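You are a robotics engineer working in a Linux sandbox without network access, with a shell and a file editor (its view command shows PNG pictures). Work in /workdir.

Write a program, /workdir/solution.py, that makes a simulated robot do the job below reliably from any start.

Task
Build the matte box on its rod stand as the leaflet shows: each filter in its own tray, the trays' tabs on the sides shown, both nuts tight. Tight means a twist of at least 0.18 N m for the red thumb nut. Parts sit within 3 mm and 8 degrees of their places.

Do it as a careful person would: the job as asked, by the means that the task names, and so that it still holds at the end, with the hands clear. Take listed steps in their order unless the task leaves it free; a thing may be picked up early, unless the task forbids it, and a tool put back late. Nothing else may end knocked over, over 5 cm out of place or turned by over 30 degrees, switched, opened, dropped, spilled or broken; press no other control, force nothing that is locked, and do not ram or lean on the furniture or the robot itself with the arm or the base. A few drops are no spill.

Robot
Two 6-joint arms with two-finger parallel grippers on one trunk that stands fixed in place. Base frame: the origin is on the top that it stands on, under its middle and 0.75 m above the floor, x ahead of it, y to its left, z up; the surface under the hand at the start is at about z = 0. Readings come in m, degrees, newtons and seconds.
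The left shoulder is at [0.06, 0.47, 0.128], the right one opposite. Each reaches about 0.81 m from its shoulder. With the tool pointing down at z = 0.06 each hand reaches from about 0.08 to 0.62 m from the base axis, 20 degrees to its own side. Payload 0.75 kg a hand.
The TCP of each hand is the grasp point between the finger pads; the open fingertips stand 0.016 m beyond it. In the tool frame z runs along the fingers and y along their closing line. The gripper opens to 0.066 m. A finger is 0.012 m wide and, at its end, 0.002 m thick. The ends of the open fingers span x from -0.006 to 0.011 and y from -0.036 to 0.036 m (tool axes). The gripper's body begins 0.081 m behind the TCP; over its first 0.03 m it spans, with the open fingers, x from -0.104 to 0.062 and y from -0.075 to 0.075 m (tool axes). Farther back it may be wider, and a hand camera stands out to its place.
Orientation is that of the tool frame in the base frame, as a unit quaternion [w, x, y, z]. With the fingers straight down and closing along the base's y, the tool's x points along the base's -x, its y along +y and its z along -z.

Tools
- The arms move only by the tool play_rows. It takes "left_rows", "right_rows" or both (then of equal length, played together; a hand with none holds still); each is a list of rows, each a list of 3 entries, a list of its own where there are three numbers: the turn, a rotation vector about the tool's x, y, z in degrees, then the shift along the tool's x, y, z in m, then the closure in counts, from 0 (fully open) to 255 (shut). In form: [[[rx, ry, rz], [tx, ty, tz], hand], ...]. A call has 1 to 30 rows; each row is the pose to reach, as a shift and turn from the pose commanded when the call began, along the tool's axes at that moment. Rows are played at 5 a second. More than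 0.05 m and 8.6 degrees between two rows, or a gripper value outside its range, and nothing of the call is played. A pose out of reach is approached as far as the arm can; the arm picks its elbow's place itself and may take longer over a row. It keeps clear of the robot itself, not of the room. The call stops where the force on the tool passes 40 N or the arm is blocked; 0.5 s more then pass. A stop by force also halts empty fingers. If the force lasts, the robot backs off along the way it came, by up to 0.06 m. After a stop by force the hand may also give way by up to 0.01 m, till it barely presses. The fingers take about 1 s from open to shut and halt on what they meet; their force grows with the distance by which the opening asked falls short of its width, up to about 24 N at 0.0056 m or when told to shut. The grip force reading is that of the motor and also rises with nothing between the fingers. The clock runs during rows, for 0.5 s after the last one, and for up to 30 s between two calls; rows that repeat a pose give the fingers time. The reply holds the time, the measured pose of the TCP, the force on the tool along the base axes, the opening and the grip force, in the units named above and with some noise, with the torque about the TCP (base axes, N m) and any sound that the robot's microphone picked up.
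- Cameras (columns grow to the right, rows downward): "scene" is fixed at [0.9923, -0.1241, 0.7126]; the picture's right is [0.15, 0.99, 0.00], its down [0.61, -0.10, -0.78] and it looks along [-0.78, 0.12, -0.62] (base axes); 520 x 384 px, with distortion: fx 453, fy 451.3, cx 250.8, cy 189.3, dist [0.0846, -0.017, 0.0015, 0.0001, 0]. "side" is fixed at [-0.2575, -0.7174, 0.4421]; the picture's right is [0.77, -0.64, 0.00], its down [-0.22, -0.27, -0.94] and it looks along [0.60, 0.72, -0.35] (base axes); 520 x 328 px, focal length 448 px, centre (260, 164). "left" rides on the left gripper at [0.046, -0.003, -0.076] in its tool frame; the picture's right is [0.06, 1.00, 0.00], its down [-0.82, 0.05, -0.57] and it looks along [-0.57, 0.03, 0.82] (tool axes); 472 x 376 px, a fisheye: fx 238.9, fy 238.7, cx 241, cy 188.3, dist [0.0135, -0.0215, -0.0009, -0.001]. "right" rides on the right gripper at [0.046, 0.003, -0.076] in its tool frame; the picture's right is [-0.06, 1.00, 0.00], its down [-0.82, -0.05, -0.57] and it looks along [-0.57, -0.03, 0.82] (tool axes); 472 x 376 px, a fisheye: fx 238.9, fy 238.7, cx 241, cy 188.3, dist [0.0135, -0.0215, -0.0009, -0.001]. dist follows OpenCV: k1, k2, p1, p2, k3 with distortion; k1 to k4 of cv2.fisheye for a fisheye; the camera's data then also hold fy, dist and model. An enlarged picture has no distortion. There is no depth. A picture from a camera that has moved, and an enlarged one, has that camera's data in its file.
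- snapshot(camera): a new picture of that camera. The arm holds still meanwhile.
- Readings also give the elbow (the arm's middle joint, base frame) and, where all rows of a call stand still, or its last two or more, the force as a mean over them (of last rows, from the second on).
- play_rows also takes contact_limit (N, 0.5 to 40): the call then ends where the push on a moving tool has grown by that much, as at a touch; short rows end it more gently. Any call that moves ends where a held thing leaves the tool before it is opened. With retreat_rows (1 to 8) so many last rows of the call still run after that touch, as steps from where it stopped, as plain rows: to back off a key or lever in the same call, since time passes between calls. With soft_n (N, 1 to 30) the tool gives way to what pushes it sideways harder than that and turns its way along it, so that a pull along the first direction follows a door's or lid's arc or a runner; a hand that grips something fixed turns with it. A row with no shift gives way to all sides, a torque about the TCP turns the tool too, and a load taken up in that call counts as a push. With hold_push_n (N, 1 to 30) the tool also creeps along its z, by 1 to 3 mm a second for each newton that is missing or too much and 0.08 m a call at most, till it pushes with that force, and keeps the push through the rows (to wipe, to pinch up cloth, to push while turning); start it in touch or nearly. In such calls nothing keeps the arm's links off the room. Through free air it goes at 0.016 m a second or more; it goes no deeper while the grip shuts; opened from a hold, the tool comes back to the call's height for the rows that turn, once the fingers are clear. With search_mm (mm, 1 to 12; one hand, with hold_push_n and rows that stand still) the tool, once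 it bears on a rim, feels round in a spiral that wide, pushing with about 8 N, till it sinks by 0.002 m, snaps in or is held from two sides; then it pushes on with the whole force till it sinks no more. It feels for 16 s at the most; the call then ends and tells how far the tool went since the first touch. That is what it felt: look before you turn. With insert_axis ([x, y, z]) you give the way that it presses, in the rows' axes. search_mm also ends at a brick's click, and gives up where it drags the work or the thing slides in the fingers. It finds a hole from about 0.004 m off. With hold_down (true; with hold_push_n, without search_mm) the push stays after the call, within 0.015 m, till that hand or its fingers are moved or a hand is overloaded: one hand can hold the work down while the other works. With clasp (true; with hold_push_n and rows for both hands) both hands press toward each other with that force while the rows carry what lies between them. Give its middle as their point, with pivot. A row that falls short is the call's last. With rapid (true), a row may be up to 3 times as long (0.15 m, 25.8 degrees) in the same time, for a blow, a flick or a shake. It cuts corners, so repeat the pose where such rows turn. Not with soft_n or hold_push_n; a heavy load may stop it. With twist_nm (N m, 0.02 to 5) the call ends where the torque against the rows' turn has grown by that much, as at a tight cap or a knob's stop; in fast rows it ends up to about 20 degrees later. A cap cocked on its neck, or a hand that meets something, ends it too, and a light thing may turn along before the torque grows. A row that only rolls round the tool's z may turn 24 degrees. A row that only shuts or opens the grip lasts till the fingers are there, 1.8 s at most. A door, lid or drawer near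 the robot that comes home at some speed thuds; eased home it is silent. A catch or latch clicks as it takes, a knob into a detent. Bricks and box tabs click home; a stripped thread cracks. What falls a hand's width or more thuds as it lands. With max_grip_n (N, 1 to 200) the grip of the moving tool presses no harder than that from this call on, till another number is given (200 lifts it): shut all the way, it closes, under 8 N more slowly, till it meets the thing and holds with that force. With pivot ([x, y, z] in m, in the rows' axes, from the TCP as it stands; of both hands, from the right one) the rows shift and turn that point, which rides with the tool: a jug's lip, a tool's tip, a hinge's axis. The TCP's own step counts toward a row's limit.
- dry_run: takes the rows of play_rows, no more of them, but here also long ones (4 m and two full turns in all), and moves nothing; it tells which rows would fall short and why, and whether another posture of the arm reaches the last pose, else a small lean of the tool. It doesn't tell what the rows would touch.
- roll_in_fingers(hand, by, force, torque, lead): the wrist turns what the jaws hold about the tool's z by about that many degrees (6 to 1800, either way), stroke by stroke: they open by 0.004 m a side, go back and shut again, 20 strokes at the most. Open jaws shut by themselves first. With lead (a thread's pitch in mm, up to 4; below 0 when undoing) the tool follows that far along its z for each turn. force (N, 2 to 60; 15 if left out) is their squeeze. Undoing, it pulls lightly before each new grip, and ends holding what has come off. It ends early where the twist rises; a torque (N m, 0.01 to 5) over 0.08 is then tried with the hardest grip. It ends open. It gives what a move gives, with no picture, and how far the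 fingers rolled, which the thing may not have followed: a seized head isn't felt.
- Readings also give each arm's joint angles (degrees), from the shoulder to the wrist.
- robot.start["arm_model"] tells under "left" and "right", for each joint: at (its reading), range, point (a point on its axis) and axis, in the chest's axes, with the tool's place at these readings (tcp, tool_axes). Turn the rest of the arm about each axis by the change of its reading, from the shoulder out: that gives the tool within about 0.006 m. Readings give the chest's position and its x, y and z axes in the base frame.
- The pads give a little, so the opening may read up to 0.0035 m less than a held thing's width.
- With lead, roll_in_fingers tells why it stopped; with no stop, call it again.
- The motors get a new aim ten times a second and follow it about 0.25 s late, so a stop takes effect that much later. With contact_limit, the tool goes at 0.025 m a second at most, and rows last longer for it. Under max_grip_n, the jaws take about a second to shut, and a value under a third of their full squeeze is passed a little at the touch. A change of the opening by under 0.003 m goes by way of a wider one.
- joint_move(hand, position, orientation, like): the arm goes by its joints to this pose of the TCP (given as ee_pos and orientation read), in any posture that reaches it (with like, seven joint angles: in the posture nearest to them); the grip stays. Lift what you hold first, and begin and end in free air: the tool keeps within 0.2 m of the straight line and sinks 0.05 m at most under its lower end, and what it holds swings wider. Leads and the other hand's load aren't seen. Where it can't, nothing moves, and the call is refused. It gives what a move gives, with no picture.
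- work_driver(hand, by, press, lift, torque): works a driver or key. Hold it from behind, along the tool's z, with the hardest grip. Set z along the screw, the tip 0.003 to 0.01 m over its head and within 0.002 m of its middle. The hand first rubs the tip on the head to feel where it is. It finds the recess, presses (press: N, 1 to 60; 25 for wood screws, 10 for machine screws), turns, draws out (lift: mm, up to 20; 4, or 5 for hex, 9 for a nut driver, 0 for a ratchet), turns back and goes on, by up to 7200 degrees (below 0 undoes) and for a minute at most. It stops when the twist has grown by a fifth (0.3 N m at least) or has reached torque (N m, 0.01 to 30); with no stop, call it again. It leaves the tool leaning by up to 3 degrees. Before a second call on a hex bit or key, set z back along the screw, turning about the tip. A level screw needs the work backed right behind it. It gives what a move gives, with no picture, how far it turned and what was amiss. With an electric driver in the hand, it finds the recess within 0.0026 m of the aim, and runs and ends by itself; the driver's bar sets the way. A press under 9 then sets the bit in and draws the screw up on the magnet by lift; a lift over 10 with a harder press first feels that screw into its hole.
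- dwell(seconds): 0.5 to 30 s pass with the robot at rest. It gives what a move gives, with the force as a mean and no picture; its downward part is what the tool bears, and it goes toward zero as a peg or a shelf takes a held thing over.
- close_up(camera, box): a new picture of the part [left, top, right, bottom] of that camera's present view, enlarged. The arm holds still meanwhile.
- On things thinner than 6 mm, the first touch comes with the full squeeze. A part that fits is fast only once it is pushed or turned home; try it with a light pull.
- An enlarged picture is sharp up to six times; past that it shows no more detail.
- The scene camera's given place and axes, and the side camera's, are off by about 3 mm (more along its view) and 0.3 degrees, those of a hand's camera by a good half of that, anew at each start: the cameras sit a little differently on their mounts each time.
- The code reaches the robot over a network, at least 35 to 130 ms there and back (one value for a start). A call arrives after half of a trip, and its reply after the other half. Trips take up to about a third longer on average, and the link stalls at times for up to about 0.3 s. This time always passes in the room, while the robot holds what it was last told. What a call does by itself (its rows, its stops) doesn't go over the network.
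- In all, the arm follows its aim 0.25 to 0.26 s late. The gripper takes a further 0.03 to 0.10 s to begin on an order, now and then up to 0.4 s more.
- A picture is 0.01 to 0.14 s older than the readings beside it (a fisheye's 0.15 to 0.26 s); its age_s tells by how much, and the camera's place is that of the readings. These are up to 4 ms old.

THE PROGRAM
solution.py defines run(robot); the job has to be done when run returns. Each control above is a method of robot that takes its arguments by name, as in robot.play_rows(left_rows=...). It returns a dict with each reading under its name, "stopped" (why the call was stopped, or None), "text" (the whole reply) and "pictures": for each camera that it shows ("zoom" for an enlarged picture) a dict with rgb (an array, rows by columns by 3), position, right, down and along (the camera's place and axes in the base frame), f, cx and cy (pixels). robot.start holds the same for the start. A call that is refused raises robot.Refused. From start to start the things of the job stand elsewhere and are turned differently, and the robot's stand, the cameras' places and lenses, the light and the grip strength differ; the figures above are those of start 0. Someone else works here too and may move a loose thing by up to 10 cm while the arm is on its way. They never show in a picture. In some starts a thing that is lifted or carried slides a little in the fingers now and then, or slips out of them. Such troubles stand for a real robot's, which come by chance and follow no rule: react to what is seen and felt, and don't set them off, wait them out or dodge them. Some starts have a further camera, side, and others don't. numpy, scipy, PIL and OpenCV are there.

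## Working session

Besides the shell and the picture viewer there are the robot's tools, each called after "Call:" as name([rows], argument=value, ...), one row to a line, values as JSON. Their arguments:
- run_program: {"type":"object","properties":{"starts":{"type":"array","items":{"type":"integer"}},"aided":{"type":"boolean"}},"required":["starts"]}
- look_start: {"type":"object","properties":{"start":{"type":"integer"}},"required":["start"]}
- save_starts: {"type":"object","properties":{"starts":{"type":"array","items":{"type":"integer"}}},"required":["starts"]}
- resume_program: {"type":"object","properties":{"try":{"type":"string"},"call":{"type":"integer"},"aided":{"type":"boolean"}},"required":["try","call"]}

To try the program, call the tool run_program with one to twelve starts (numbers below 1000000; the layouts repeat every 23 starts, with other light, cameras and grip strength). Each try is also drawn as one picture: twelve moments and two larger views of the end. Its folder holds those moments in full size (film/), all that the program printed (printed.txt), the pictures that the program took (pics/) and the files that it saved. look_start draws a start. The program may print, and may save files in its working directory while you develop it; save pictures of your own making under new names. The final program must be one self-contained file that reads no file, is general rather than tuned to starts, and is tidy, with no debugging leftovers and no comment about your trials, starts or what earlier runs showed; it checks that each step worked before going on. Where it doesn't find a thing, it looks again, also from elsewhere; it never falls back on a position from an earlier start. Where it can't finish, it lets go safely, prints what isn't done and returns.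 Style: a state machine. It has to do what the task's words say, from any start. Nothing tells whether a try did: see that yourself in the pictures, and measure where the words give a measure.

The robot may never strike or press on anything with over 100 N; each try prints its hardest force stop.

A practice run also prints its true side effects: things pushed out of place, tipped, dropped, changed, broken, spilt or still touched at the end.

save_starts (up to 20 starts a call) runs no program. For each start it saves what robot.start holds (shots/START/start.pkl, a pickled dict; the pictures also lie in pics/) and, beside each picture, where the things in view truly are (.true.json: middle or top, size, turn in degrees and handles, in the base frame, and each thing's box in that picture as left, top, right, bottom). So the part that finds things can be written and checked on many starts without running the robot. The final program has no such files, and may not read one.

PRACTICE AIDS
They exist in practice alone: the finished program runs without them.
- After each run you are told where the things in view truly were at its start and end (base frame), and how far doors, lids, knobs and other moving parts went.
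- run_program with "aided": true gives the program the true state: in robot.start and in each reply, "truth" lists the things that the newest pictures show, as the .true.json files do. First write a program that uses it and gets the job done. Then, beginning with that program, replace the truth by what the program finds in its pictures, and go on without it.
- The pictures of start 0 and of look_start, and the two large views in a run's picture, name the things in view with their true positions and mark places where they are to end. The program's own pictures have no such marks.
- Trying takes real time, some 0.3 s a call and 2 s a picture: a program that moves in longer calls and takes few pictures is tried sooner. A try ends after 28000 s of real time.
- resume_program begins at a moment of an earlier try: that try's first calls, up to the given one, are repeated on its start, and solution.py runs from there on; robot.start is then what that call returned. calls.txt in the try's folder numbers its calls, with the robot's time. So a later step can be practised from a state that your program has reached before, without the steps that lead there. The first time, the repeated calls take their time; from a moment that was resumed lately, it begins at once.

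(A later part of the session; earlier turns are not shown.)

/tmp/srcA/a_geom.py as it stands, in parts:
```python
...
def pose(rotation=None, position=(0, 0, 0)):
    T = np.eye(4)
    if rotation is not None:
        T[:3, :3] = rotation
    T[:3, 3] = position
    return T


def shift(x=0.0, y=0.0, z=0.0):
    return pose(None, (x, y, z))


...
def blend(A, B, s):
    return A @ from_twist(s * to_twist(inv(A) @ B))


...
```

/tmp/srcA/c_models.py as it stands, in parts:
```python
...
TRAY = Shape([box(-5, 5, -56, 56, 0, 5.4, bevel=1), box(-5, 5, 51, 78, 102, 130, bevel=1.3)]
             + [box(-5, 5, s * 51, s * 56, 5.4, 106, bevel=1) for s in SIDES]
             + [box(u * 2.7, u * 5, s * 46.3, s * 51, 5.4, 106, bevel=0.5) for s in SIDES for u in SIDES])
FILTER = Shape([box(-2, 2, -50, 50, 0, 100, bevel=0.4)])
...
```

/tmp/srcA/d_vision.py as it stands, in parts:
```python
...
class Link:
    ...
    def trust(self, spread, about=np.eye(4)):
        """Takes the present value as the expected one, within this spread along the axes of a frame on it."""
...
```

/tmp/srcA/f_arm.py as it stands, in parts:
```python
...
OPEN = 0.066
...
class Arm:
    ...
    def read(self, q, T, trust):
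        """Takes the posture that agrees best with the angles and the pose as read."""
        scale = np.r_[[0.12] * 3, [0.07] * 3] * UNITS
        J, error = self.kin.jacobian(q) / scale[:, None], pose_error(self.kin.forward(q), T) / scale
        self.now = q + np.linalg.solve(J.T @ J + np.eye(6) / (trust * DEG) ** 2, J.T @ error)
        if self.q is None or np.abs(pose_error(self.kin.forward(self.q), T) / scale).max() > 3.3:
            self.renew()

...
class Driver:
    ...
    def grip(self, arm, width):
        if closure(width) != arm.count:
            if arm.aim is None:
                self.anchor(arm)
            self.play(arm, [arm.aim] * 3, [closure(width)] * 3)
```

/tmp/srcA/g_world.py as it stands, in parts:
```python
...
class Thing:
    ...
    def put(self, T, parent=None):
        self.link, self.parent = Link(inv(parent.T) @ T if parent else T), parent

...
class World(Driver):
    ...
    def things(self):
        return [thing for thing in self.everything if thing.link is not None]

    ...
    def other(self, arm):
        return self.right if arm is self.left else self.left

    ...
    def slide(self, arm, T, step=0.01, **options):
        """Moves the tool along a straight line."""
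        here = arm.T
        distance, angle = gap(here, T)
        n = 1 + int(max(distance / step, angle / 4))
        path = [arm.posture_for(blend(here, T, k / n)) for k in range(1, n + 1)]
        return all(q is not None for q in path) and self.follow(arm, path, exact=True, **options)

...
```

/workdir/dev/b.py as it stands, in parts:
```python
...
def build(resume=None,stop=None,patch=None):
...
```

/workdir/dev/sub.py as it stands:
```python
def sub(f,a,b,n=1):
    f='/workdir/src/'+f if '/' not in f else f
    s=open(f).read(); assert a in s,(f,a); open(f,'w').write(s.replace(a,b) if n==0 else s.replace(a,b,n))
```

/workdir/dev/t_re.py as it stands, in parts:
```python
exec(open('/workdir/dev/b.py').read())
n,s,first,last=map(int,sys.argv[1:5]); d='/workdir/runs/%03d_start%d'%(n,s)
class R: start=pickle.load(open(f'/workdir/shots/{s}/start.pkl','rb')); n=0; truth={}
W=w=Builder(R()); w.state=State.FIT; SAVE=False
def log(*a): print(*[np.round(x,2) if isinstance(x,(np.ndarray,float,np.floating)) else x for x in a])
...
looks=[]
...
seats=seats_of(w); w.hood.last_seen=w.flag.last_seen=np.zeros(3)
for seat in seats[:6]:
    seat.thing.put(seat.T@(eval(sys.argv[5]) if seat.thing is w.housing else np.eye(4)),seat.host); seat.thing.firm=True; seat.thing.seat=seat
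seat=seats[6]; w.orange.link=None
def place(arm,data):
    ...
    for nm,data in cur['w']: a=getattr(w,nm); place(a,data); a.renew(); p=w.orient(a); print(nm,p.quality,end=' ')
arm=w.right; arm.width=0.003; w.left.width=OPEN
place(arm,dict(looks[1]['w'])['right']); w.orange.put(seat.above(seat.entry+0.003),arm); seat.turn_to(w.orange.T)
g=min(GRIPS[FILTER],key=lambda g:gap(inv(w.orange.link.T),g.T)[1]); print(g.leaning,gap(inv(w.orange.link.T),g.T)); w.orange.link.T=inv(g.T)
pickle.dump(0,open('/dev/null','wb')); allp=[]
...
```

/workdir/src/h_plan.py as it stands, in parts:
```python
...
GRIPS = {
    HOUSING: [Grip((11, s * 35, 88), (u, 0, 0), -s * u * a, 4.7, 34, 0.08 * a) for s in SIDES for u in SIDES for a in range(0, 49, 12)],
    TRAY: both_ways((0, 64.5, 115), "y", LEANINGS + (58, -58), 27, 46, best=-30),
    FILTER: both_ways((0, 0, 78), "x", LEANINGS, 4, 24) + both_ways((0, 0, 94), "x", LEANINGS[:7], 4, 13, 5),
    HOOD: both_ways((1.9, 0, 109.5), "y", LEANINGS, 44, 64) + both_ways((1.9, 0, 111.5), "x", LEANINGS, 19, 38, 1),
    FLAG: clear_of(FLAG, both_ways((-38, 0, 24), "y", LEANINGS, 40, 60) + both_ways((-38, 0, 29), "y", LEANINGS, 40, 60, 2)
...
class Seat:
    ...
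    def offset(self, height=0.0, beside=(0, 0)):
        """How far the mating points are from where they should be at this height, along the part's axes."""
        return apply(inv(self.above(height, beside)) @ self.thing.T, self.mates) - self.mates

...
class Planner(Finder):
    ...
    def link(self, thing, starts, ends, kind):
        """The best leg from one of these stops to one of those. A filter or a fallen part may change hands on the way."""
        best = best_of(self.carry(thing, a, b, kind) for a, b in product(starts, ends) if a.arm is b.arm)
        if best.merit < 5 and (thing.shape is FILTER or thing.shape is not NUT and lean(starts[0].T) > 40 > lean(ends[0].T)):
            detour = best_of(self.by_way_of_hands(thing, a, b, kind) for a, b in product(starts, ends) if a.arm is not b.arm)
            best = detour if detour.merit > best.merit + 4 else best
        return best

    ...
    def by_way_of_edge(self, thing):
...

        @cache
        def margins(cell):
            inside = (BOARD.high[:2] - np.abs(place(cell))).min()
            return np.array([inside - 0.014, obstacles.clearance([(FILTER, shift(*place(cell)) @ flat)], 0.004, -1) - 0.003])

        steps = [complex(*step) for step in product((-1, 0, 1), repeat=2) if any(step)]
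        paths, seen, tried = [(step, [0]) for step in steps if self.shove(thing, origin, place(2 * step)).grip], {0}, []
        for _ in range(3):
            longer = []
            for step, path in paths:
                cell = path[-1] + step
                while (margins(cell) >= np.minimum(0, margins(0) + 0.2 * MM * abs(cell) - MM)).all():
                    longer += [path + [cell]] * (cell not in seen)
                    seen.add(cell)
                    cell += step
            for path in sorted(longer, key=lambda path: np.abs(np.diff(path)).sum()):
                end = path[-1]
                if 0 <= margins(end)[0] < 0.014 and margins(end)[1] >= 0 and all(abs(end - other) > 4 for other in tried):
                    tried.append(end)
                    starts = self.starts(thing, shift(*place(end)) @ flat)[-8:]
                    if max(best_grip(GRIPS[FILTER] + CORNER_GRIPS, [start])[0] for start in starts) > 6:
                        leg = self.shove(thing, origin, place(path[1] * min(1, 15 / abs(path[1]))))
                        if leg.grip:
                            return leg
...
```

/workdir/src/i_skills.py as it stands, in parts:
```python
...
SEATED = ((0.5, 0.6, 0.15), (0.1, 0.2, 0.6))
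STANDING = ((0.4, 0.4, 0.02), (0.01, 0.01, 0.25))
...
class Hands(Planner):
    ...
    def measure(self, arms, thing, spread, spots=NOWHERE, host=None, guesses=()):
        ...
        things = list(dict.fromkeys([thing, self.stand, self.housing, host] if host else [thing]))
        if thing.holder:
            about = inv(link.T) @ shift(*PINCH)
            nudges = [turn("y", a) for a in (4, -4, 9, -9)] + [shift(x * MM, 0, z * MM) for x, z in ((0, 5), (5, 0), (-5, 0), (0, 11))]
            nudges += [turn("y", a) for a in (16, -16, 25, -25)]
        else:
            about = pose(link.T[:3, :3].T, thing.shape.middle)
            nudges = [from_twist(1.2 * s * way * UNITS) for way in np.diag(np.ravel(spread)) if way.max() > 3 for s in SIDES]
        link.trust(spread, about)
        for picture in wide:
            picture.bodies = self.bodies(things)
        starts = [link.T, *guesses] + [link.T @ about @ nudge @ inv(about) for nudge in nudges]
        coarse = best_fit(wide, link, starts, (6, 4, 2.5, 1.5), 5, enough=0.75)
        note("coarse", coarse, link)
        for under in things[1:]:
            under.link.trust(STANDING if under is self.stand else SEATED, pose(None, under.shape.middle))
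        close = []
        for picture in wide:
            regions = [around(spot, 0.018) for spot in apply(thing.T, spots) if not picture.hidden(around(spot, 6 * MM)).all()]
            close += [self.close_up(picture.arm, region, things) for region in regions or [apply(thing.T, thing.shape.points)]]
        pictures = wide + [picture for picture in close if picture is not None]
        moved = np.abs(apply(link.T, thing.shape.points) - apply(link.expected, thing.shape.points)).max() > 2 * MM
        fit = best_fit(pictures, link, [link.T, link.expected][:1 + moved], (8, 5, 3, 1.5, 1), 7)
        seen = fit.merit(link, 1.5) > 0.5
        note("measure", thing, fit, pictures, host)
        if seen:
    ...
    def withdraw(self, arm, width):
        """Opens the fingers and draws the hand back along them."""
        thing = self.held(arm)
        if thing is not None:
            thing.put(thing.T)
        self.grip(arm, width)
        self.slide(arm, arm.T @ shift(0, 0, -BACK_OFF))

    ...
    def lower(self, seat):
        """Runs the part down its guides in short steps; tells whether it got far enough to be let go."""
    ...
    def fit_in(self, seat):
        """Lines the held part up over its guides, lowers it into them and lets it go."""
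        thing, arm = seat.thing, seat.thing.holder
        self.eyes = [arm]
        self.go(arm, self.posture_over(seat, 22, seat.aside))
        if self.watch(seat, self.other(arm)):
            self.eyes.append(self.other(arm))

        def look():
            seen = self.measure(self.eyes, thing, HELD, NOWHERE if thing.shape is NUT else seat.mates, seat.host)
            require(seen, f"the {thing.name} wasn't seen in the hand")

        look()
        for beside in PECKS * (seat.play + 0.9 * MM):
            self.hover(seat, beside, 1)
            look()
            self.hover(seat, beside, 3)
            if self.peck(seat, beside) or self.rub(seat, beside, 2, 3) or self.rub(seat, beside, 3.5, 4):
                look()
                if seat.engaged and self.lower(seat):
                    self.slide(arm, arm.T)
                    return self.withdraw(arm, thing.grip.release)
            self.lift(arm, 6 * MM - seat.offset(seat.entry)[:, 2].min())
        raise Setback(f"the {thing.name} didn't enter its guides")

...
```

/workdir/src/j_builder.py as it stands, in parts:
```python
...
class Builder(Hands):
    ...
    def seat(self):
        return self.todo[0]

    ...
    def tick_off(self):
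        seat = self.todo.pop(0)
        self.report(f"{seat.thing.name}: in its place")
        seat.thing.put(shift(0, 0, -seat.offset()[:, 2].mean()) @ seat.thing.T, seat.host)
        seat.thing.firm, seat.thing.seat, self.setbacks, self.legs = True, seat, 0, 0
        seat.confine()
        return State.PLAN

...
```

```bash
cd /workdir && python3 - <<'EOF'
import sys; sys.path.insert(0,'/workdir/dev')
from sub import sub
sub('i_skills.py','''        for under in things[1:]:
            under.link.trust(STANDING if under is self.stand else SEATED, pose(None, under.shape.middle))
        close = []
''','''        close = []
''')
sub('i_skills.py','''        link.trust(spread, about)
''','''        link.trust(spread, about)
        for under in things[1:]:
            if under.shape is not TRAY:
                under.link.trust(STANDING if under is self.stand else SEATED, pose(None, under.shape.middle))
''')
sub('j_builder.py','''        seat.thing.put(shift(0, 0, -seat.offset()[:, 2].mean()) @ seat.thing.T, seat.host)
''','''        seat.thing.put(blend(seat.T, shift(0, 0, -seat.offset()[:, 2].mean()) @ seat.thing.T, 0.6), seat.host)
''')
s=open('/workdir/dev/t_re.py').read()
s=s.replace("seats[:6]","seats[:K]").replace("seat=seats[6]; w.orange.link=None","seat=seats[K]; th=seat.thing; th.link=None").replace("w.orange","th").replace("SAVE=False","SAVE=False; K=int(os.environ.get('K',6)); AN=os.environ.get('ARM','right')")
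s=s.replace("arm=w.right; arm.width=0.003; w.left.width=OPEN","arm=getattr(w,AN); arm.width=GRIPS[th.shape][0].thickness-0.001; w.other(arm).width=OPEN").replace("dict(looks[1]['w'])['right']","dict(looks[1]['w'])[AN]").replace("GRIPS[FILTER]","GRIPS[th.shape]")
open('/workdir/dev/t_re.py','w').write(s)
EOF
awk '$2>1295 && $2<1308 {printf "%s:%d:%s ",$1,$2,substr($4,1,4)}' runs/035_start59/calls.txt; K=5 ARM=left timeout 560 python3 dev/t_re.py 35 59 454 580 "turn('z',0.5)" 2>&1 | cut -c1-170 | grep -v measure
```

```text
562:1296:play 563:1298:play 564:1300:play 565:1302:play 566:1303:play 567:1305:play 568:1305:snap 569:1306:snap    orient #0 left pic 0 (0.51, 464) moved [-1.45 -2.34  3.83 -1.81 -0.58 -0.27]
left (0.51, 464) right (0.63, 287)    orient #0 left pic 1 (0.53, 467) moved [ 2.2  -0.04  4.95 -2.03 -0.07  0.97]
left (0.53, 467) right (0.63, 302)    orient #0 left pic 2 (0.51, 427) moved [-1.74 -1.81  3.73 -1.8  -0.69  0.73]
left (0.51, 427) right (0.62, 305)    orient #0 left pic 3 (0.53, 468) moved [ 1.01 -0.7   4.75 -1.95 -0.17  0.91]
left (0.53, 468) right (0.64, 303) -48 (np.float64(0.008680339441538676), np.float64(2.348187355344348))
   before [-9.   2.5 16.5 -6.9  2.4 17.2]
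   AFTER [-14.4   2.   22.6 -14.1   2.   22.6] link [-1.2  0.1  0.7 -0.2  0.3 -0.1] housing [ 0.4  0.6  0.   0.1 -0.1  0.4] stand [ 0.5 -0.2 -0.   0.  -0.  -0.2]
   before [1.9 1.3 0.3 1.5 1.3 0. ]
   AFTER [1.5 1.3 0.8 1.  1.3 1.1] link [-2.1  0.2  0.4  0.   0.8 -0.1] housing [ 0.6  0.9 -0.   0.1 -0.2  0.6] stand [ 0.8 -0.4 -0.   0.  -0.  -0.3]
   before [ 0.6  0.7 -5.   0.4  0.7 -4.7]
   AFTER [-0.7  0.7 -6.1 -0.5  0.7 -6.5] link [-3.5  0.4 -0.3 -0.   1.3 -0.2] housing [ 0.3  0.3  0.1 -0.  -0.1  0.9] stand [ 1.  -0.3  0.  -0.  -0.  -0.4]
   before [-0.3  0.6  2.7 -0.7  0.6  2.6]
   AFTER [-2.1  1.   2.2 -2.9  1.   2.8] link [-5.7  0.8 -0.9  0.1  2.3 -0.2] housing [ 0.3  0.4  0.1 -0.  -0.2  0.9] stand [ 1.2 -0.6  0.  -0.  -0.  -0.6]
   before [ 1.2  0.3 -4.4  0.2  0.3 -4.6]
   AFTER [-0.2  0.7 -4.4 -0.1  0.7 -5. ] link [-5.9  0.8 -1.1  0.   2.3 -0.3] housing [ 0.1  0.5  0.2 -0.1 -0.1  1.4] stand [ 1.2 -0.6  0.  -0.  -0.  -0.7]
   before [3.3 3.  1.5 3.6 3.  1.5]
   AFTER [3.7 2.8 1.5 2.6 2.8 2. ] link [-6.5  1.1 -1.   0.3  2.7 -0.2] housing [ 0.7  0.1  0.1 -0.1 -0.2  0.6] stand [ 1.6 -0.4  0.  -0.  -0.  -0.6]
   before [ 4.5 -0.3 -6.4  3.6 -0.3 -7. ]
   AFTER [-0.9  0.7 -7.7 -0.7  0.7 -7.9] link [-11.7   1.1  -0.8   0.3   5.1  -0.4] housing [ 0.4  0.8  0.1 -0.1 -0.2  1. ] stand [ 1.5 -0.5  0.  -0.  -0.  -0.6]
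   before [2.2 3.4 3.5 1.5 3.4 3.5]
   AFTER [ 1.   3.4  3.8 -0.1  3.4  3.6] link [-12.4   1.3   0.    0.4   5.7  -0.2] housing [ 0.3  0.2  0.2 -0.1 -0.2  0.8] stand [ 1.5 -0.5  0.  -0.  -0.  -0.6]
   before [  2.8   0.4 -10.1   2.3   0.4 -10.3]
   AFTER [  0.6   0.3 -10.7  -0.1   0.3 -11.2] link [-14.8   0.6  -0.4   0.4   6.8  -0.3] housing [ 0.   0.   0.2 -0.2 -0.   0.6] stand [ 1.5 -0.6  0.  -0.  -0.  -0.7]
   before [ 2.5 -1.6  0.4  1.8 -1.6  0.6]
   AFTER [-0.5 -0.8  1.  -1.1 -0.8  1.4] link [-17.6   1.3   0.7   0.6   8.4  -0.2] housing [ 0.1  0.1  0.2 -0.1 -0.1  0.7] stand [ 1.5 -0.7  0.  -0.  -0.  -0.6]
   before [ 2.   0.3 -6.6  1.4  0.3 -6.4]
   AFTER [-0.4  0.9 -7.7  0.2  0.9 -7.6] link [-19.2   1.1   0.5   0.5   9.   -0.4] housing [-0.1  0.2  0.2 -0.2  0.   1. ] stand [ 1.4 -0.7  0.  -0.  -0.  -0.6]
   before [ 0.1  3.9  1.6 -0.4  3.9  1.5]
   AFTER [-1.1  3.6  1.5 -2.6  3.6  1.8] link [-21.1   1.4   1.    0.6  10.1  -0.3] housing [ 0.4  0.2  0.2 -0.1 -0.2  0.7] stand [ 1.5 -0.8  0.  -0.  -0.  -0.7]
   before [ 0.7  0.2 -6.7 -0.5  0.2 -6.9]
   AFTER [-0.4  0.6 -6.9 -0.4  0.6 -6.7] link [-21.2   1.3   1.4   0.5  10.   -0.4] housing [ 0.6  0.8  0.2 -0.  -0.3  0.8] stand [ 1.5 -1.   0.  -0.  -0.  -0.5]
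   before [ 24.3   0.1 -64.7  25.1   0.1 -65.9]
   AFTER [ 21.9  -7.3 -64.7  23.1  -7.3 -66.3] link [-21.2   1.3   1.4   0.5  10.   -0.4] housing [ 0.6  0.8  0.2 -0.  -0.3  0.8] stand [ 1.5 -1.   0.  -0.  -0.  -0.5]
the yellow tray isn't in its place
```

View /workdir/view/a.png

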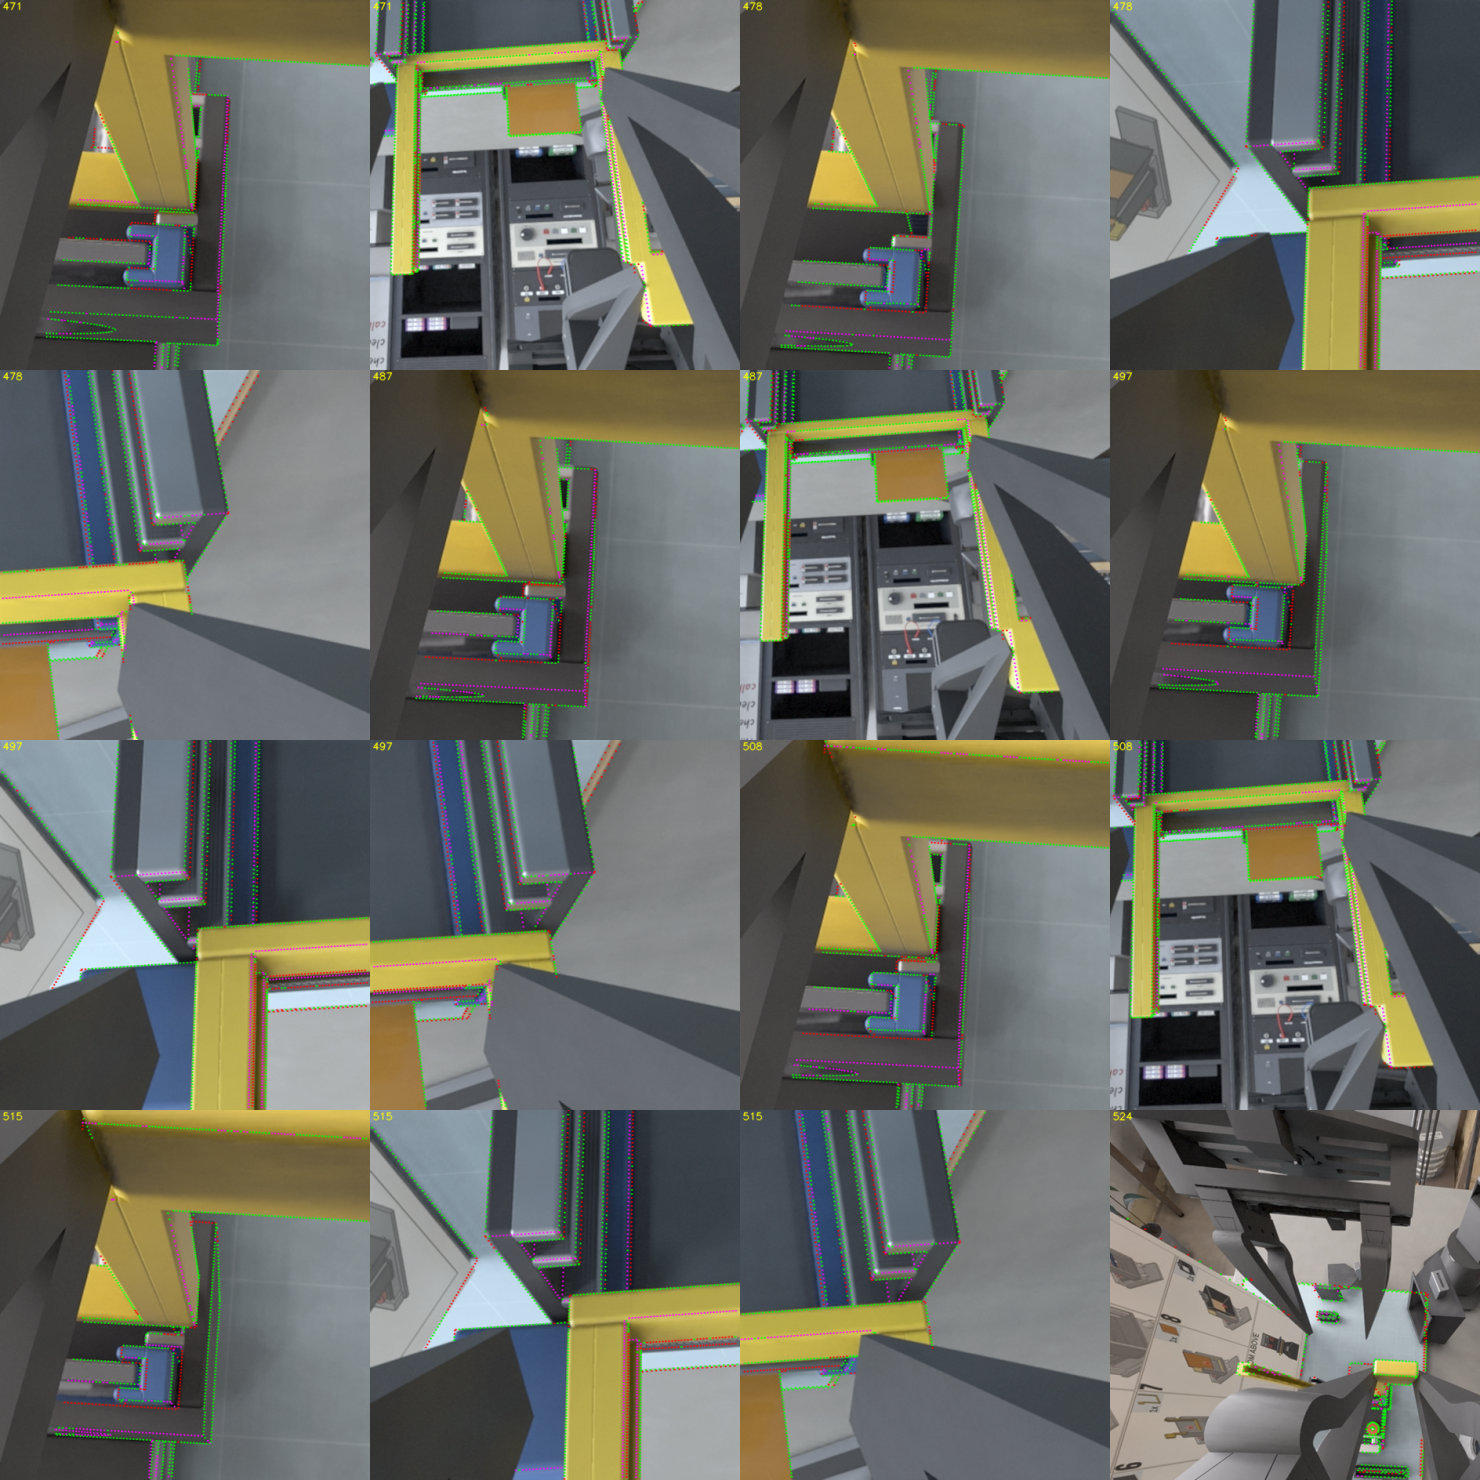

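```bash
cd /workdir && python3 - <<'EOF'
import sys; sys.path.insert(0,'/workdir/dev')
from sub import sub
sub('i_skills.py','''                look()
                if seat.engaged and self.lower(seat):
                    self.slide(arm, arm.T)
                    return self.withdraw(arm, thing.grip.release)
''','''                for _ in range(3):
                    look()
                    if not seat.engaged:
                        break
                    if self.lower(seat):
                        self.slide(arm, arm.T)
                        return self.withdraw(arm, thing.grip.release)
                    self.slide(arm, arm.T)
''')
EOF
cat src/f_arm.py | sed -n 95,231p; python3 build.py; cp solution.py old/sol_0036.py; cp -r src old/src_0036
cat > solution.py <<'EOF'
exec(open('/workdir/dev/b.py').read())
run=build()
EOF
```

```text
        return self.nearness(T) * pose_error(self.model(q), seen)

    def pose_at(self, q):
        T = self.model(q)
        return displaced(T, self.local_error(T))

    def posture_for(self, T, exact=True):
        """The posture that brings the tool to a pose, or None."""
        q = self.kin.inverse(inv(self.base) @ (displaced(T, -self.local_error(T)) if exact else T))
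        return None if q is None else wrap((q - self.offsets) / DEG) * DEG

    def parts(self, q, width):
        """The arm's solids and their poses in a posture."""
        elbow, wrist, axes, T = self.kin.frames(q + self.offsets)
        T = self.base @ T
        solids = [(FINGERS[s], T @ shift(0, s * width / 2, 0)) for s in SIDES] + [(HAND, T)]
        for shape, a, b in ((FOREARM, elbow, wrist), (UPPER_ARM, self.kin.shoulder, elbow)):
            along = unit(b - a)
            solids.append((shape, self.base @ pose(np.c_[np.cross(axes[1], along), axes[1], along], a)))
        return solids

    def sag(self, q):
        """By how much the joints hang below their aims."""
        elbow, wrist, axes, T = self.kin.frames(q)
        out = np.cross(axes[1], UP)
        hand = T[:3, 3] - 0.1 * T[:3, 2]
        return np.array([0, SAG[0] * ((elbow - self.kin.shoulder) @ out) + SAG[1] * ((hand - self.kin.shoulder) @ out),
                         SAG[2] * ((hand - elbow) @ out), 0, 0, 0]) * DEG


SAG = (1.0, 2.0, 1.8)


def calibrate(arms):
    """Fits the robot's place on the board and the joints' offsets to all poses that pictures have shown."""
    for scale in (300, 60, 20, 20):
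        base = arms[0].base
        H = np.diag(np.r_[np.array([300, 300, 1.5, 0.15, 0.15, 60]) * UNITS, JOINT_SPREAD, JOINT_SPREAD] ** -2.0)
        level = pose_error(base, shift(*base[:2, 3], TABLE) @ turn("z", heading(base)))
        g = H @ np.r_[level, -arms[0].offsets, -arms[1].offsets]
        for k, arm in enumerate(arms):
            columns = np.r_[0:6, 6 * k + 6:6 * k + 12]
            J = np.hstack([np.zeros((3, 6)), arm.kin.jacobian(arm.home + arm.offsets)[:3]])
            error = (arm.kin.forward(arm.home) - arm.kin.forward(arm.home + arm.offsets))[:3, 3]
            terms = [(J, error, np.eye(3) / (7 * MM) ** 2)]
            terms += [(arm.sensitivity(q), pose_error(arm.model(q), T), weight) for q, T, weight in arm.fixes]
            for J, error, weight in terms:
                weight = weight / (1 + error @ weight @ error / scale)
                H[np.ix_(columns, columns)] += J.T @ weight @ J
                g[columns] += J.T @ weight @ error
        covariance = np.linalg.inv(H)
        step = covariance @ g
        for k, arm in enumerate(arms):
            columns = np.r_[0:6, 6 * k + 6:6 * k + 12]
            arm.base, arm.offsets = displaced(base, step[:6]), arm.offsets + step[columns[6:]]
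            arm.doubt = covariance[np.ix_(columns, columns)]


TABLE = -11 * MM


class Driver:
    """Plays joint paths as rows, with the joints' sag and friction made up for."""

    def __init__(self, robot):
        self.robot = robot
        self.arms = self.left, self.right = Arm("left", robot.start), Arm("right", robot.start)
        self.reply = robot.start

    def call(self, tool, **arguments):
        reply = getattr(self.robot, tool)(**arguments)
        if "left_width" in reply:
            self.reply = reply
            for arm in self.arms:
                arm.update(reply)
        return reply

    def anchor(self, arm):
        """Makes the commanded pose a known one. The hand has to be in free air."""
        arm.aim = np.clip(arm.now - arm.sag(arm.now), *arm.kin.limits.T)
        T = arm.kin.forward(arm.aim)
        x, y, z, w = Rotation.from_matrix(T[:3, :3]).as_quat()
        self.call("joint_move", hand=arm.name, position=T[:3, 3].tolist(), orientation=[w, x, y, z])
        arm.bias, arm.drift = np.zeros(6), 0

    def play(self, arm, aims, counts=None, **options):
        """Sends these aims; tells whether all were played."""
        counts = [arm.count] * len(aims) if counts is None else counts
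        poses, closures, last = [], [], arm.aim
        for aim, count in zip(aims, counts):
            distance, angle = gap(arm.kin.forward(last), arm.kin.forward(aim))
            n = 1 + int(max(distance / 0.042, angle / 8.4))
            poses += [last + (aim - last) * k / n for k in range(1, n + 1)]
            closures += [int(count)] * n
            last = aim
        for first in range(0, len(poses), 30):
            back = inv(arm.kin.forward(arm.aim))
            twists = [to_twist(back @ arm.kin.forward(q)) for q in poses[first:first + 30]]
            rows = [[(v[3:] / DEG).tolist(), v[:3].tolist(), c] for v, c in zip(twists, closures[first:first + 30])]
            reply = self.call("play_rows", **{arm.name + "_rows": rows}, **options)
            arm.aim, arm.count, arm.drift = poses[first + len(rows) - 1], rows[-1][2], arm.drift + 1
            if reply["stopped"] or "out of reach" in reply["text"]:
                arm.aim, arm.drift = arm.now - arm.sag(arm.now), np.inf
                return False
        return True

    def aims_along(self, arm, path, onward=False):
        """The aims for a list of postures. Onward, the joints go on from the last path as if it had not ended."""
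        aims = []
        if not onward:
            arm.goal, arm.lead = arm.now, np.zeros(6)
        for q in path:
            moves = np.abs(q - arm.goal) > 0.08 * DEG
            arm.lead = np.where(moves, np.sign(q - arm.goal) * FRICTION, arm.lead)
            arm.goal = np.where(moves, q, arm.goal)
            aims.append(np.clip(q - arm.sag(q) + arm.bias + arm.lead, *arm.kin.limits.T))
        return aims

    def follow(self, arm, path, exact=False, rest=True, onward=False, **options):
        """Moves along a list of postures. With rest, the joints are left without strain at its end."""
        aims = self.aims_along(arm, path, onward)
        aims += [aims[-1]] * 2 + [aims[-1] - arm.lead] * rest
        if exact:
            options["soft_n"] = 30
        return self.play(arm, aims, **options)

    def correct(self, arm, error):
        """Shifts all later aims by what makes up for this error of the tool's pose."""
        J = arm.sensitivity(arm.now)[:, 6:] / UNITS[:, None]
        arm.bias += np.linalg.solve(J.T @ J + np.eye(6) / (4 * DEG) ** 2, J.T @ (error / UNITS))
        arm.bias = np.clip(arm.bias, -1.5 * DEG, 1.5 * DEG)

    def grip(self, arm, width):
        if closure(width) != arm.count:
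            if arm.aim is None:
                self.anchor(arm)
            self.play(arm, [arm.aim] * 3, [closure(width)] * 3)
2710 lines
```

Call:
run_program(starts=[56,59,66,67], aided=true)

```text
start 56: the program ran to its end; ended at 1817 s after 697 calls; force stops 0; side effects: none; picture: runs/038_start56/film.png
truly, at the start (base frame, m): filter housing middle [0.378, 0.267, 0.064], turned -83.0 degrees; blue filter tray middle [0.256, 0.08, 0.076], turned -90.0 degrees; yellow filter tray middle [0.234, 0.138, 0.076], turned 90.0 degrees; grey square filter middle [0.245, 0.242, 0.061], turned -90.0 degrees; orange square filter middle [0.245, 0.192, 0.061], turned -90.0 degrees; lens hood middle [0.21, -0.297, 0.072], turned -112.0 degrees; top flag middle [0.422, -0.44, 0.012], turned -30.0 degrees; red thumb nut middle [0.198, -0.01, 0.018], turned -109.0 degrees; red thumb nut middle [0.392, -0.08, 0.018], turned 39.0 degrees; rod stand middle [0.295, -0.075, 0.042], turned -90.0 degrees; matte box kit board middle [0.405, -0.07, 0.024], turned -90.0 degrees; matte box leaflet middle [0.566, -0.07, 0.144], turned -90.0 degrees
truly, at the end (base frame, m): filter housing middle [0.294, -0.057, 0.104], turned -92.0 degrees; blue filter tray middle [0.305, -0.076, 0.122], turned -91.0 degrees; yellow filter tray middle [0.281, -0.089, 0.122], turned 88.0 degrees; grey square filter middle [0.294, -0.076, 0.113], turned -92.0 degrees; orange square filter middle [0.292, -0.089, 0.113], turned 88.0 degrees; lens hood middle [0.291, -0.131, 0.118], turned -92.0 degrees; top flag middle [0.289, -0.171, 0.185], turned -92.0 degrees; red thumb nut middle [0.267, -0.024, 0.064], turned 105.0 degrees; red thumb nut middle [0.323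, -0.025, 0.064], turned -70.0 degrees
The matte box is built.

start 59: the program ran to its end; ended at 1931 s after 810 calls; force stops 0; side effects: none; picture: runs/038_start59/film.png
truly, at the start (base frame, m): filter housing middle [0.423, 0.247, 0.064], turned 73.0 degrees; blue filter tray middle [0.256, 0.08, 0.076], turned -90.0 degrees; yellow filter tray middle [0.234, 0.138, 0.076], turned 90.0 degrees; grey square filter middle [0.245, 0.242, 0.061], turned -90.0 degrees; orange square filter middle [0.245, 0.192, 0.061], turned -90.0 degrees; lens hood middle [0.156, -0.313, 0.072], turned -158.0 degrees; top flag middle [0.375, -0.422, 0.021], turned 23.0 degrees; red thumb nut middle [0.388, 0.129, 0.018], turned -16.0 degrees; red thumb nut middle [0.427, 0.075, 0.018], turned 160.0 degrees; rod stand middle [0.295, -0.075, 0.042], turned -90.0 degrees; matte box kit board middle [0.405, -0.07, 0.024], turned -90.0 degrees; matte box leaflet middle [0.566, -0.07, 0.144], turned -90.0 degrees
truly, at the end (base frame, m): filter housing middle [0.294, -0.057, 0.104], turned -90.0 degrees; blue filter tray middle [0.305, -0.076, 0.122], turned -90.0 degrees; yellow filter tray middle [0.283, -0.09, 0.122], turned 90.0 degrees; grey square filter middle [0.294, -0.076, 0.113], turned -90.0 degrees; orange square filter middle [0.294, -0.09, 0.113], turned 90.0 degrees; lens hood middle [0.294, -0.131, 0.118], turned -90.0 degrees; top flag middle [0.294, -0.171, 0.185], turned -90.0 degrees; red thumb nut middle [0.266, -0.024, 0.064], turned -85.0 degrees; red thumb nut middle [0.322, -0.024, 0.064], turned 126.0 degrees
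The matte box is built.

start 66: the program ran to its end; ended at 1627 s after 637 calls; force stops 0; side effects: none; picture: runs/038_start66/film.png
truly, at the start (base frame, m): filter housing middle [0.429, 0.25, 0.064], turned 144.0 degrees; blue filter tray middle [0.206, 0.08, 0.076], turned -90.0 degrees; yellow filter tray middle [0.184, 0.138, 0.076], turned 90.0 degrees; grey square filter middle [0.195, 0.242, 0.061], turned -90.0 degrees; orange square filter middle [0.195, 0.192, 0.061], turned -90.0 degrees; lens hood middle [0.125, -0.312, 0.072], turned -94.0 degrees; top flag middle [0.406, -0.394, 0.028], turned 111.0 degrees; red thumb nut middle [0.356, 0.058, 0.018], turned -12.0 degrees; red thumb nut middle [0.378, -0.161, 0.018], turned 143.0 degrees; rod stand middle [0.245, -0.075, 0.042], turned -90.0 degrees; matte box kit board middle [0.355, -0.07, 0.024], turned -90.0 degrees; matte box leaflet middle [0.516, -0.07, 0.144], turned -90.0 degrees
truly, at the end (base frame, m): filter housing middle [0.246, -0.057, 0.104], turned -90.0 degrees; blue filter tray middle [0.257, -0.076, 0.122], turned -90.0 degrees; yellow filter tray middle [0.235, -0.089, 0.122], turned 91.0 degrees; grey square filter middle [0.245, -0.076, 0.113], turned -90.0 degrees; orange square filter middle [0.246, -0.09, 0.113], turned 91.0 degrees; lens hood middle [0.246, -0.13, 0.118], turned -90.0 degrees; top flag middle [0.246, -0.171, 0.185], turned -90.0 degrees; red thumb nut middle [0.217, -0.025, 0.064], turned -33.0 degrees; red thumb nut middle [0.273, -0.025, 0.064], turned 137.0 degrees
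The matte box is built.

start 67: the program ran to its end; ended at 1676 s after 681 calls; force stops 0; side effects: none; picture: runs/038_start67/film.png
truly, at the start (base frame, m): filter housing middle [0.453, 0.247, 0.064], turned 62.0 degrees; blue filter tray middle [0.256, 0.08, 0.076], turned -90.0 degrees; yellow filter tray middle [0.234, 0.138, 0.076], turned 90.0 degrees; grey square filter middle [0.245, 0.242, 0.061], turned -90.0 degrees; orange square filter middle [0.245, 0.192, 0.061], turned -90.0 degrees; lens hood middle [0.173, -0.287, 0.072], turned -7.0 degrees; top flag middle [0.383, -0.405, 0.025], turned 33.0 degrees; red thumb nut middle [0.403, -0.04, 0.018], turned -30.0 degrees; red thumb nut middle [0.425, -0.152, 0.018], turned 34.0 degrees; rod stand middle [0.295, -0.075, 0.042], turned -90.0 degrees; matte box kit board middle [0.405, -0.07, 0.024], turned -90.0 degrees; matte box leaflet middle [0.566, -0.07, 0.144], turned -90.0 degrees
truly, at the end (base frame, m): filter housing middle [0.295, -0.056, 0.104], turned -89.0 degrees; blue filter tray middle [0.307, -0.075, 0.122], turned -89.0 degrees; yellow filter tray middle [0.285, -0.089, 0.122], turned 91.0 degrees; grey square filter middle [0.296, -0.076, 0.113], turned -89.0 degrees; orange square filter middle [0.296, -0.089, 0.113], turned 91.0 degrees; lens hood middle [0.297, -0.13, 0.118], turned -89.0 degrees; top flag middle [0.298, -0.171, 0.185], turned -89.0 degrees; red thumb nut middle [0.266, -0.025, 0.064], turned -81.0 degrees; red thumb nut middle [0.322, -0.025, 0.064], turned 175.0 degrees
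The matte box is built.
```

```bash
cd /workdir && cp old/sol_0036.py solution.py; for s in 56 59 66 67; do echo "-- $s"; grep -E "SETBACK|Trace|Error|END|STOPPED" runs/038_start$s/log.txt | grep -v "torque grew" | cut -c1-150; grep -E "check housing|nut height|leg .* nut" runs/038_start$s/log.txt | sed -E 's/TRUE-BELIEF//g; s/tilt [0-9.]+//g' | cut -c1-150; done; grep -n "def true_of" -A14 dev/b.py
```

```text
-- 56
   SETBACK #599 TAKE the hood isn't where it was
END real 3251 s, robot 1817 s, calls 697
   check housing [-0.78  0.29  0.37 -0.7   0.29  0.27] (-110.0 13.7 40.4 h-90 l0.1)  [-0.1  0.3 -0.4] yaw -90.0 
   leg first nut fit left lean 35 scoop 0 from (-12.9 -8.4 0.0 h3 l0.0) merit 7.5 goal (-82.1 45.4 53.0 h-0 l0.0) 
   nut height #158 6.3 housing (-110.3 13.2 40.1 h-92 l0.3) h -91.79  [-0.5 -0.4 -0.1] yaw -92.0  nut  [-0.4 -0.7 -0.3] yaw 38.0 
   nut height #178 3.4 housing (-109.9 12.9 40.1 h-91 l0.3) h -90.96  [-1.  -0.1 -0.1] yaw -92.0  nut  [-0.4 -0.8 -0.4] yaw -55.0 
   nut height #192 0.7 housing (-109.9 12.9 40.1 h-91 l0.2) h -90.99  [-1.  -0.1 -0.1] yaw -92.0  nut  [-0.4 -0.7 -0.8] yaw 16.0 
   nut height #217 0.3 housing (-110.3 13.0 40.1 h-91 l0.3) h -91.09  [-0.7 -0.2 -0.1] yaw -92.0  nut  [-0.1 -0.8 -0.3] yaw -70.0 
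   leg second nut fit left lean 15 scoop 0 from (-206.9 60.8 0.0 h-1 l0.0) merit 13.0 goal (-137.8 45.8 53.0 h-120 l0.0) 
   nut height #304 6.4 housing (-110.9 13.3 39.8 h-91 l0.2) h -90.59  [ 0.1 -0.2  0.2] yaw -92.0  nut  [ 0.5 -0.7 -0.4] yaw 132.0 
   nut height #325 2.7 housing (-110.6 12.7 39.9 h-91 l0.1) h -91.25  [-0.3  0.3  0.1] yaw -92.0  nut  [ 0.5 -0.5  0.2] yaw 28.0 
   nut height #337 0.7 housing (-110.4 12.6 39.9 h-91 l0.1) h -91.09  [-0.5  0.4  0.1] yaw -92.0  nut  [ 0.1 -0.3 -0.7] yaw -41.0 
   nut height #375 1.3 housing (-110.6 12.5 40.0 h-91 l0.0) h -91.06  [-0.4  0.5 -0. ] yaw -92.0  nut  [ 0.   0.  -1.3] yaw 105.0 
-- 59
END real 3539 s, robot 1931 s, calls 810
   check housing [-0.01 -1.01  0.35 -0.27 -1.01  0.41] (-110.9 12.6 40.4 h-90 l0.1)  [-0.1 -0.7 -0.4] yaw -90.0 
   leg first nut fit left lean 15 scoop 0 from (20.0 144.6 0.0 h-4 l0.0) merit 14.6 goal (-82.1 45.1 53.0 h-15 l0.0) 
   nut height #131 6.0 housing (-110.4 13.1 40.0 h-89 l0.3) h -89.48  [-0.3 -1.2 -0. ] yaw -90.0  nut  [-0.  -1.1 -0. ] yaw 150.0 
   nut height #150 3.6 housing (-110.3 12.8 40.1 h-89 l0.3) h -89.11  [-0.6 -1.  -0.1] yaw -90.0  nut  [ 0.3 -0.2 -0.6] yaw -147.0 
   nut height #166 0.5 housing (-110.7 12.8 40.0 h-89 l0.2) h -89.03  [-0.2 -1.  -0. ] yaw -89.0  nut  [ 0.1 -0.7 -0.5] yaw -150.0 
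   nut height #191 0.1 housing (-110.9 12.6 40.0 h-90 l0.2) h -89.54  [-0.1 -0.7 -0. ] yaw -90.0  nut  [ 0.2 -0.3 -0.1] yaw 125.0 
   leg second nut fit left lean 15 scoop 0 from (-16.7 198.8 0.0 h-2 l0.0) merit 14.6 goal (-138.2 45.9 53.0 h-30 l0.0) 
   nut height #256 7.2 housing (-110.8 12.9 40.0 h-90 l0.1) h -89.71  [-0.2  0.2 -0. ] yaw -90.0  nut  [-0.  -0.5 -1.3] yaw -44.0 
   nut height #280 2.1 housing (-110.5 12.6 40.0 h-90 l0.0) h -89.61  [-0.5 -0.6 -0. ] yaw -90.0  nut  [ 0.5 -0.6 -0.1] yaw -121.0 
   nut height #289 1.0 housing (-110.3 12.4 40.1 h-90 l0.0) h -89.64  [-0.7 -0.4 -0.1] yaw -90.0  nut  [ 0.5 -0.2 -1. ] yaw 13.0 
   nut height #316 1.0 housing (-110.9 12.8 40.1 h-89 l0.1) h -89.43  [-0.2 -0.8 -0.1] yaw -90.0  nut  [ 0.4 -0.6 -1. ] yaw -85.0 
-- 66
   # 41 play_rows STOPPED stopped in row 7 (left hand): the held thing left the tool; the commanded pose is now the measured one
   SETBACK #41 TAKE the housing slipped out of the fingers
END real 2855 s, robot 1627 s, calls 637
   check housing [-0.92  0.62  0.54 -0.83  0.62  0.33] (-109.8 13.2 40.4 h-90 l0.2)  [ 0.6  0.8 -0.4] yaw -90.0 
   leg first nut fit right lean 15 scoop 0 from (22.9 -89.9 0.0 h-61 l0.0) merit 14.6 goal (-82.4 44.9 53.0 h-45 l0.0) 
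   nut height #167 6.5 housing (-109.4 13.3 40.1 h-90 l0.2) h -90.11  [ 0.4  0.5 -0.1] yaw -90.0  nut  [ 0.  -0.3 -0.5] yaw 164.0 
   nut height #189 3.0 housing (-109.3 13.1 40.1 h-90 l0.5) h -89.63  [ 0.4  0.4 -0.1] yaw -90.0  nut  [ 0.7 -0.4 -1. ] yaw -17.0 
   nut height #202 0.1 housing (-109.7 13.1 40.0 h-89 l0.6) h -88.97  [ 0.7 -0.6 -0. ] yaw -90.0  nut  [ 0.9 -0.2 -0.1] yaw -163.0 
   nut height #227 0.0 housing (-110.1 13.0 39.9 h-90 l0.6) h -89.79  [ 1.1 -0.6  0.1] yaw -90.0  nut  [0.8 0.2 0. ] yaw 137.0 
   leg second nut fit left lean 15 scoop 0 from (0.1 128.6 0.0 h-37 l0.0) merit 14.6 goal (-138.4 45.4 53.0 h-30 l0.0) 
   nut height #270 6.3 housing (-109.7 14.2 40.0 h-90 l0.1) h -89.60  [ 0.6 -1.3  0. ] yaw -90.0  nut  [-0.  -0.9 -0.3] yaw -6.0 
   nut height #291 2.9 housing (-109.3 13.8 40.0 h-90 l0.2) h -89.65  [ 0.2 -0.9 -0. ] yaw -90.0  nut  [ 0.5 -0.9  0.1] yaw -114.0 
   nut height #304 0.8 housing (-109.1 13.7 40.1 h-90 l0.2) h -89.60  [-0.1 -0.8 -0.1] yaw -90.0  nut  [ 0.4 -0.6 -0.8] yaw 88.0 
   nut height #329 0.9 housing (-108.9 13.9 40.2 h-89 l0.2) h -89.07  [-0.2 -1.  -0.1] yaw -90.0  nut  [-0.3 -0.6 -0.9] yaw -33.0 
-- 67
END real 2890 s, robot 1676 s, calls 681
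   leg second nut rest right lean 15 scoop 0 from (-2.0 32.1 0.0 h-50 l0.0) merit 14.6 goal (-238.0 80.0 0.0 h-45 l0.0) 
   check housing [ 0.01  0.21  0.27 -0.73  0.2   0.23] (-109.5 13.4 40.2 h-89 l0.1)  [ 0.5 -0.4 -0.2] yaw -89.0 
   leg first nut fit right lean 0 scoop 0 from (19.7 -82.2 0.0 h146 l0.0) merit 13.4 goal (-82.1 45.6 53.0 h-45 l0.0) 
   nut height #159 6.7 housing (-109.7 13.2 40.2 h-89 l0.1) h -89.47  [ 0.8 -0.3 -0.2] yaw -89.0  nut  [ 0.3 -0.2 -0.7] yaw -161.0 
   nut height #181 2.6 housing (-109.6 13.1 40.2 h-89 l0.3) h -88.79  [ 0.7  0.6 -0.2] yaw -89.0  nut  [ 1.4 -0.6 -0.6] yaw 29.0 
   nut height #192 1.2 housing (-109.9 13.0 40.1 h-89 l0.4) h -88.78  [ 0.9  0.6 -0.1] yaw -89.0  nut  [ 0.6 -0.8 -0.2] yaw 32.0 
   nut height #230 0.5 housing (-111.2 12.8 40.1 h-89 l0.3) h -89.37  [ 2.1  0.9 -0.1] yaw -89.0  nut  [ 1.7  0.3 -0.5] yaw 175.0 
   leg second nut fit left lean 15 scoop 0 from (-240.3 81.1 0.0 h1 l0.0) merit 14.6 goal (-139.1 45.4 53.0 h-30 l0.0) 
   nut height #292 6.3 housing (-109.3 13.5 39.8 h-89 l0.1) h -89.44  [0.4 0.4 0.2] yaw -89.0  nut  [-0.  -0.6 -0.3] yaw -53.0 
   nut height #312 2.2 housing (-109.3 13.1 39.8 h-89 l0.1) h -89.27  [0.4 0.8 0.2] yaw -89.0  nut  [ 0.5 -0.2  0.8] yaw -141.0 
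   nut height #321 1.5 housing (-109.0 13.0 39.9 h-89 l0.1) h -89.44  [ 0.1 -0.1  0.1] yaw -89.0  nut  [ 0.3  0.1 -0.5] yaw -15.0 
   nut height #372 0.6 housing (-109.9 13.3 39.9 h-89 l0.1) h -89.12  [-0.1 -0.4  0.1] yaw -89.0  nut  [-1.  -0.3 -0.7] yaw -81.0 
24:def true_of(thing):
25-    t=W.robot.truth
26-    if 'matte box kit board' not in t or thing.link is None: return ''
27-    b=np.array(t['matte box kit board']['centre'])*(1,1,0)+(0,0,.011)
28-    c=[t[n] for n in ([NAMES[thing.name]] if thing.name in NAMES else ['red thumb nut','red thumb nut2']) if n in t]
29-    if not c: return ''
30-    c=min(c,key=lambda c:np.linalg.norm(c['centre']-b-thing.middle))
31-    return 'TRUE-BELIEF %s yaw %s tilt %s'%(np.round((c['centre']-b-thing.middle)/MM,1),c['yaw'],c['tilt'])
32-def pz(T): return '(%.1f %.1f %.1f h%.0f l%.1f)'%(*(T[:3,3]/MM),heading(T),lean(T))
33-STOP=lambda w:False
34-TIGHT=False
35-def which(w):
36-    for n in range(40):
37-        s=pickle.load(open('/workdir/shots/%d/start.pkl'%n,'rb'))
38-        if np.abs(np.array(s['left_ee_pos'])-w.robot.start['left_ee_pos']).max()<0.001 and np.abs(np.array(s['right_ee_pos'])-w.robot.start['right_ee_pos']).max()<0.001: return n
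```

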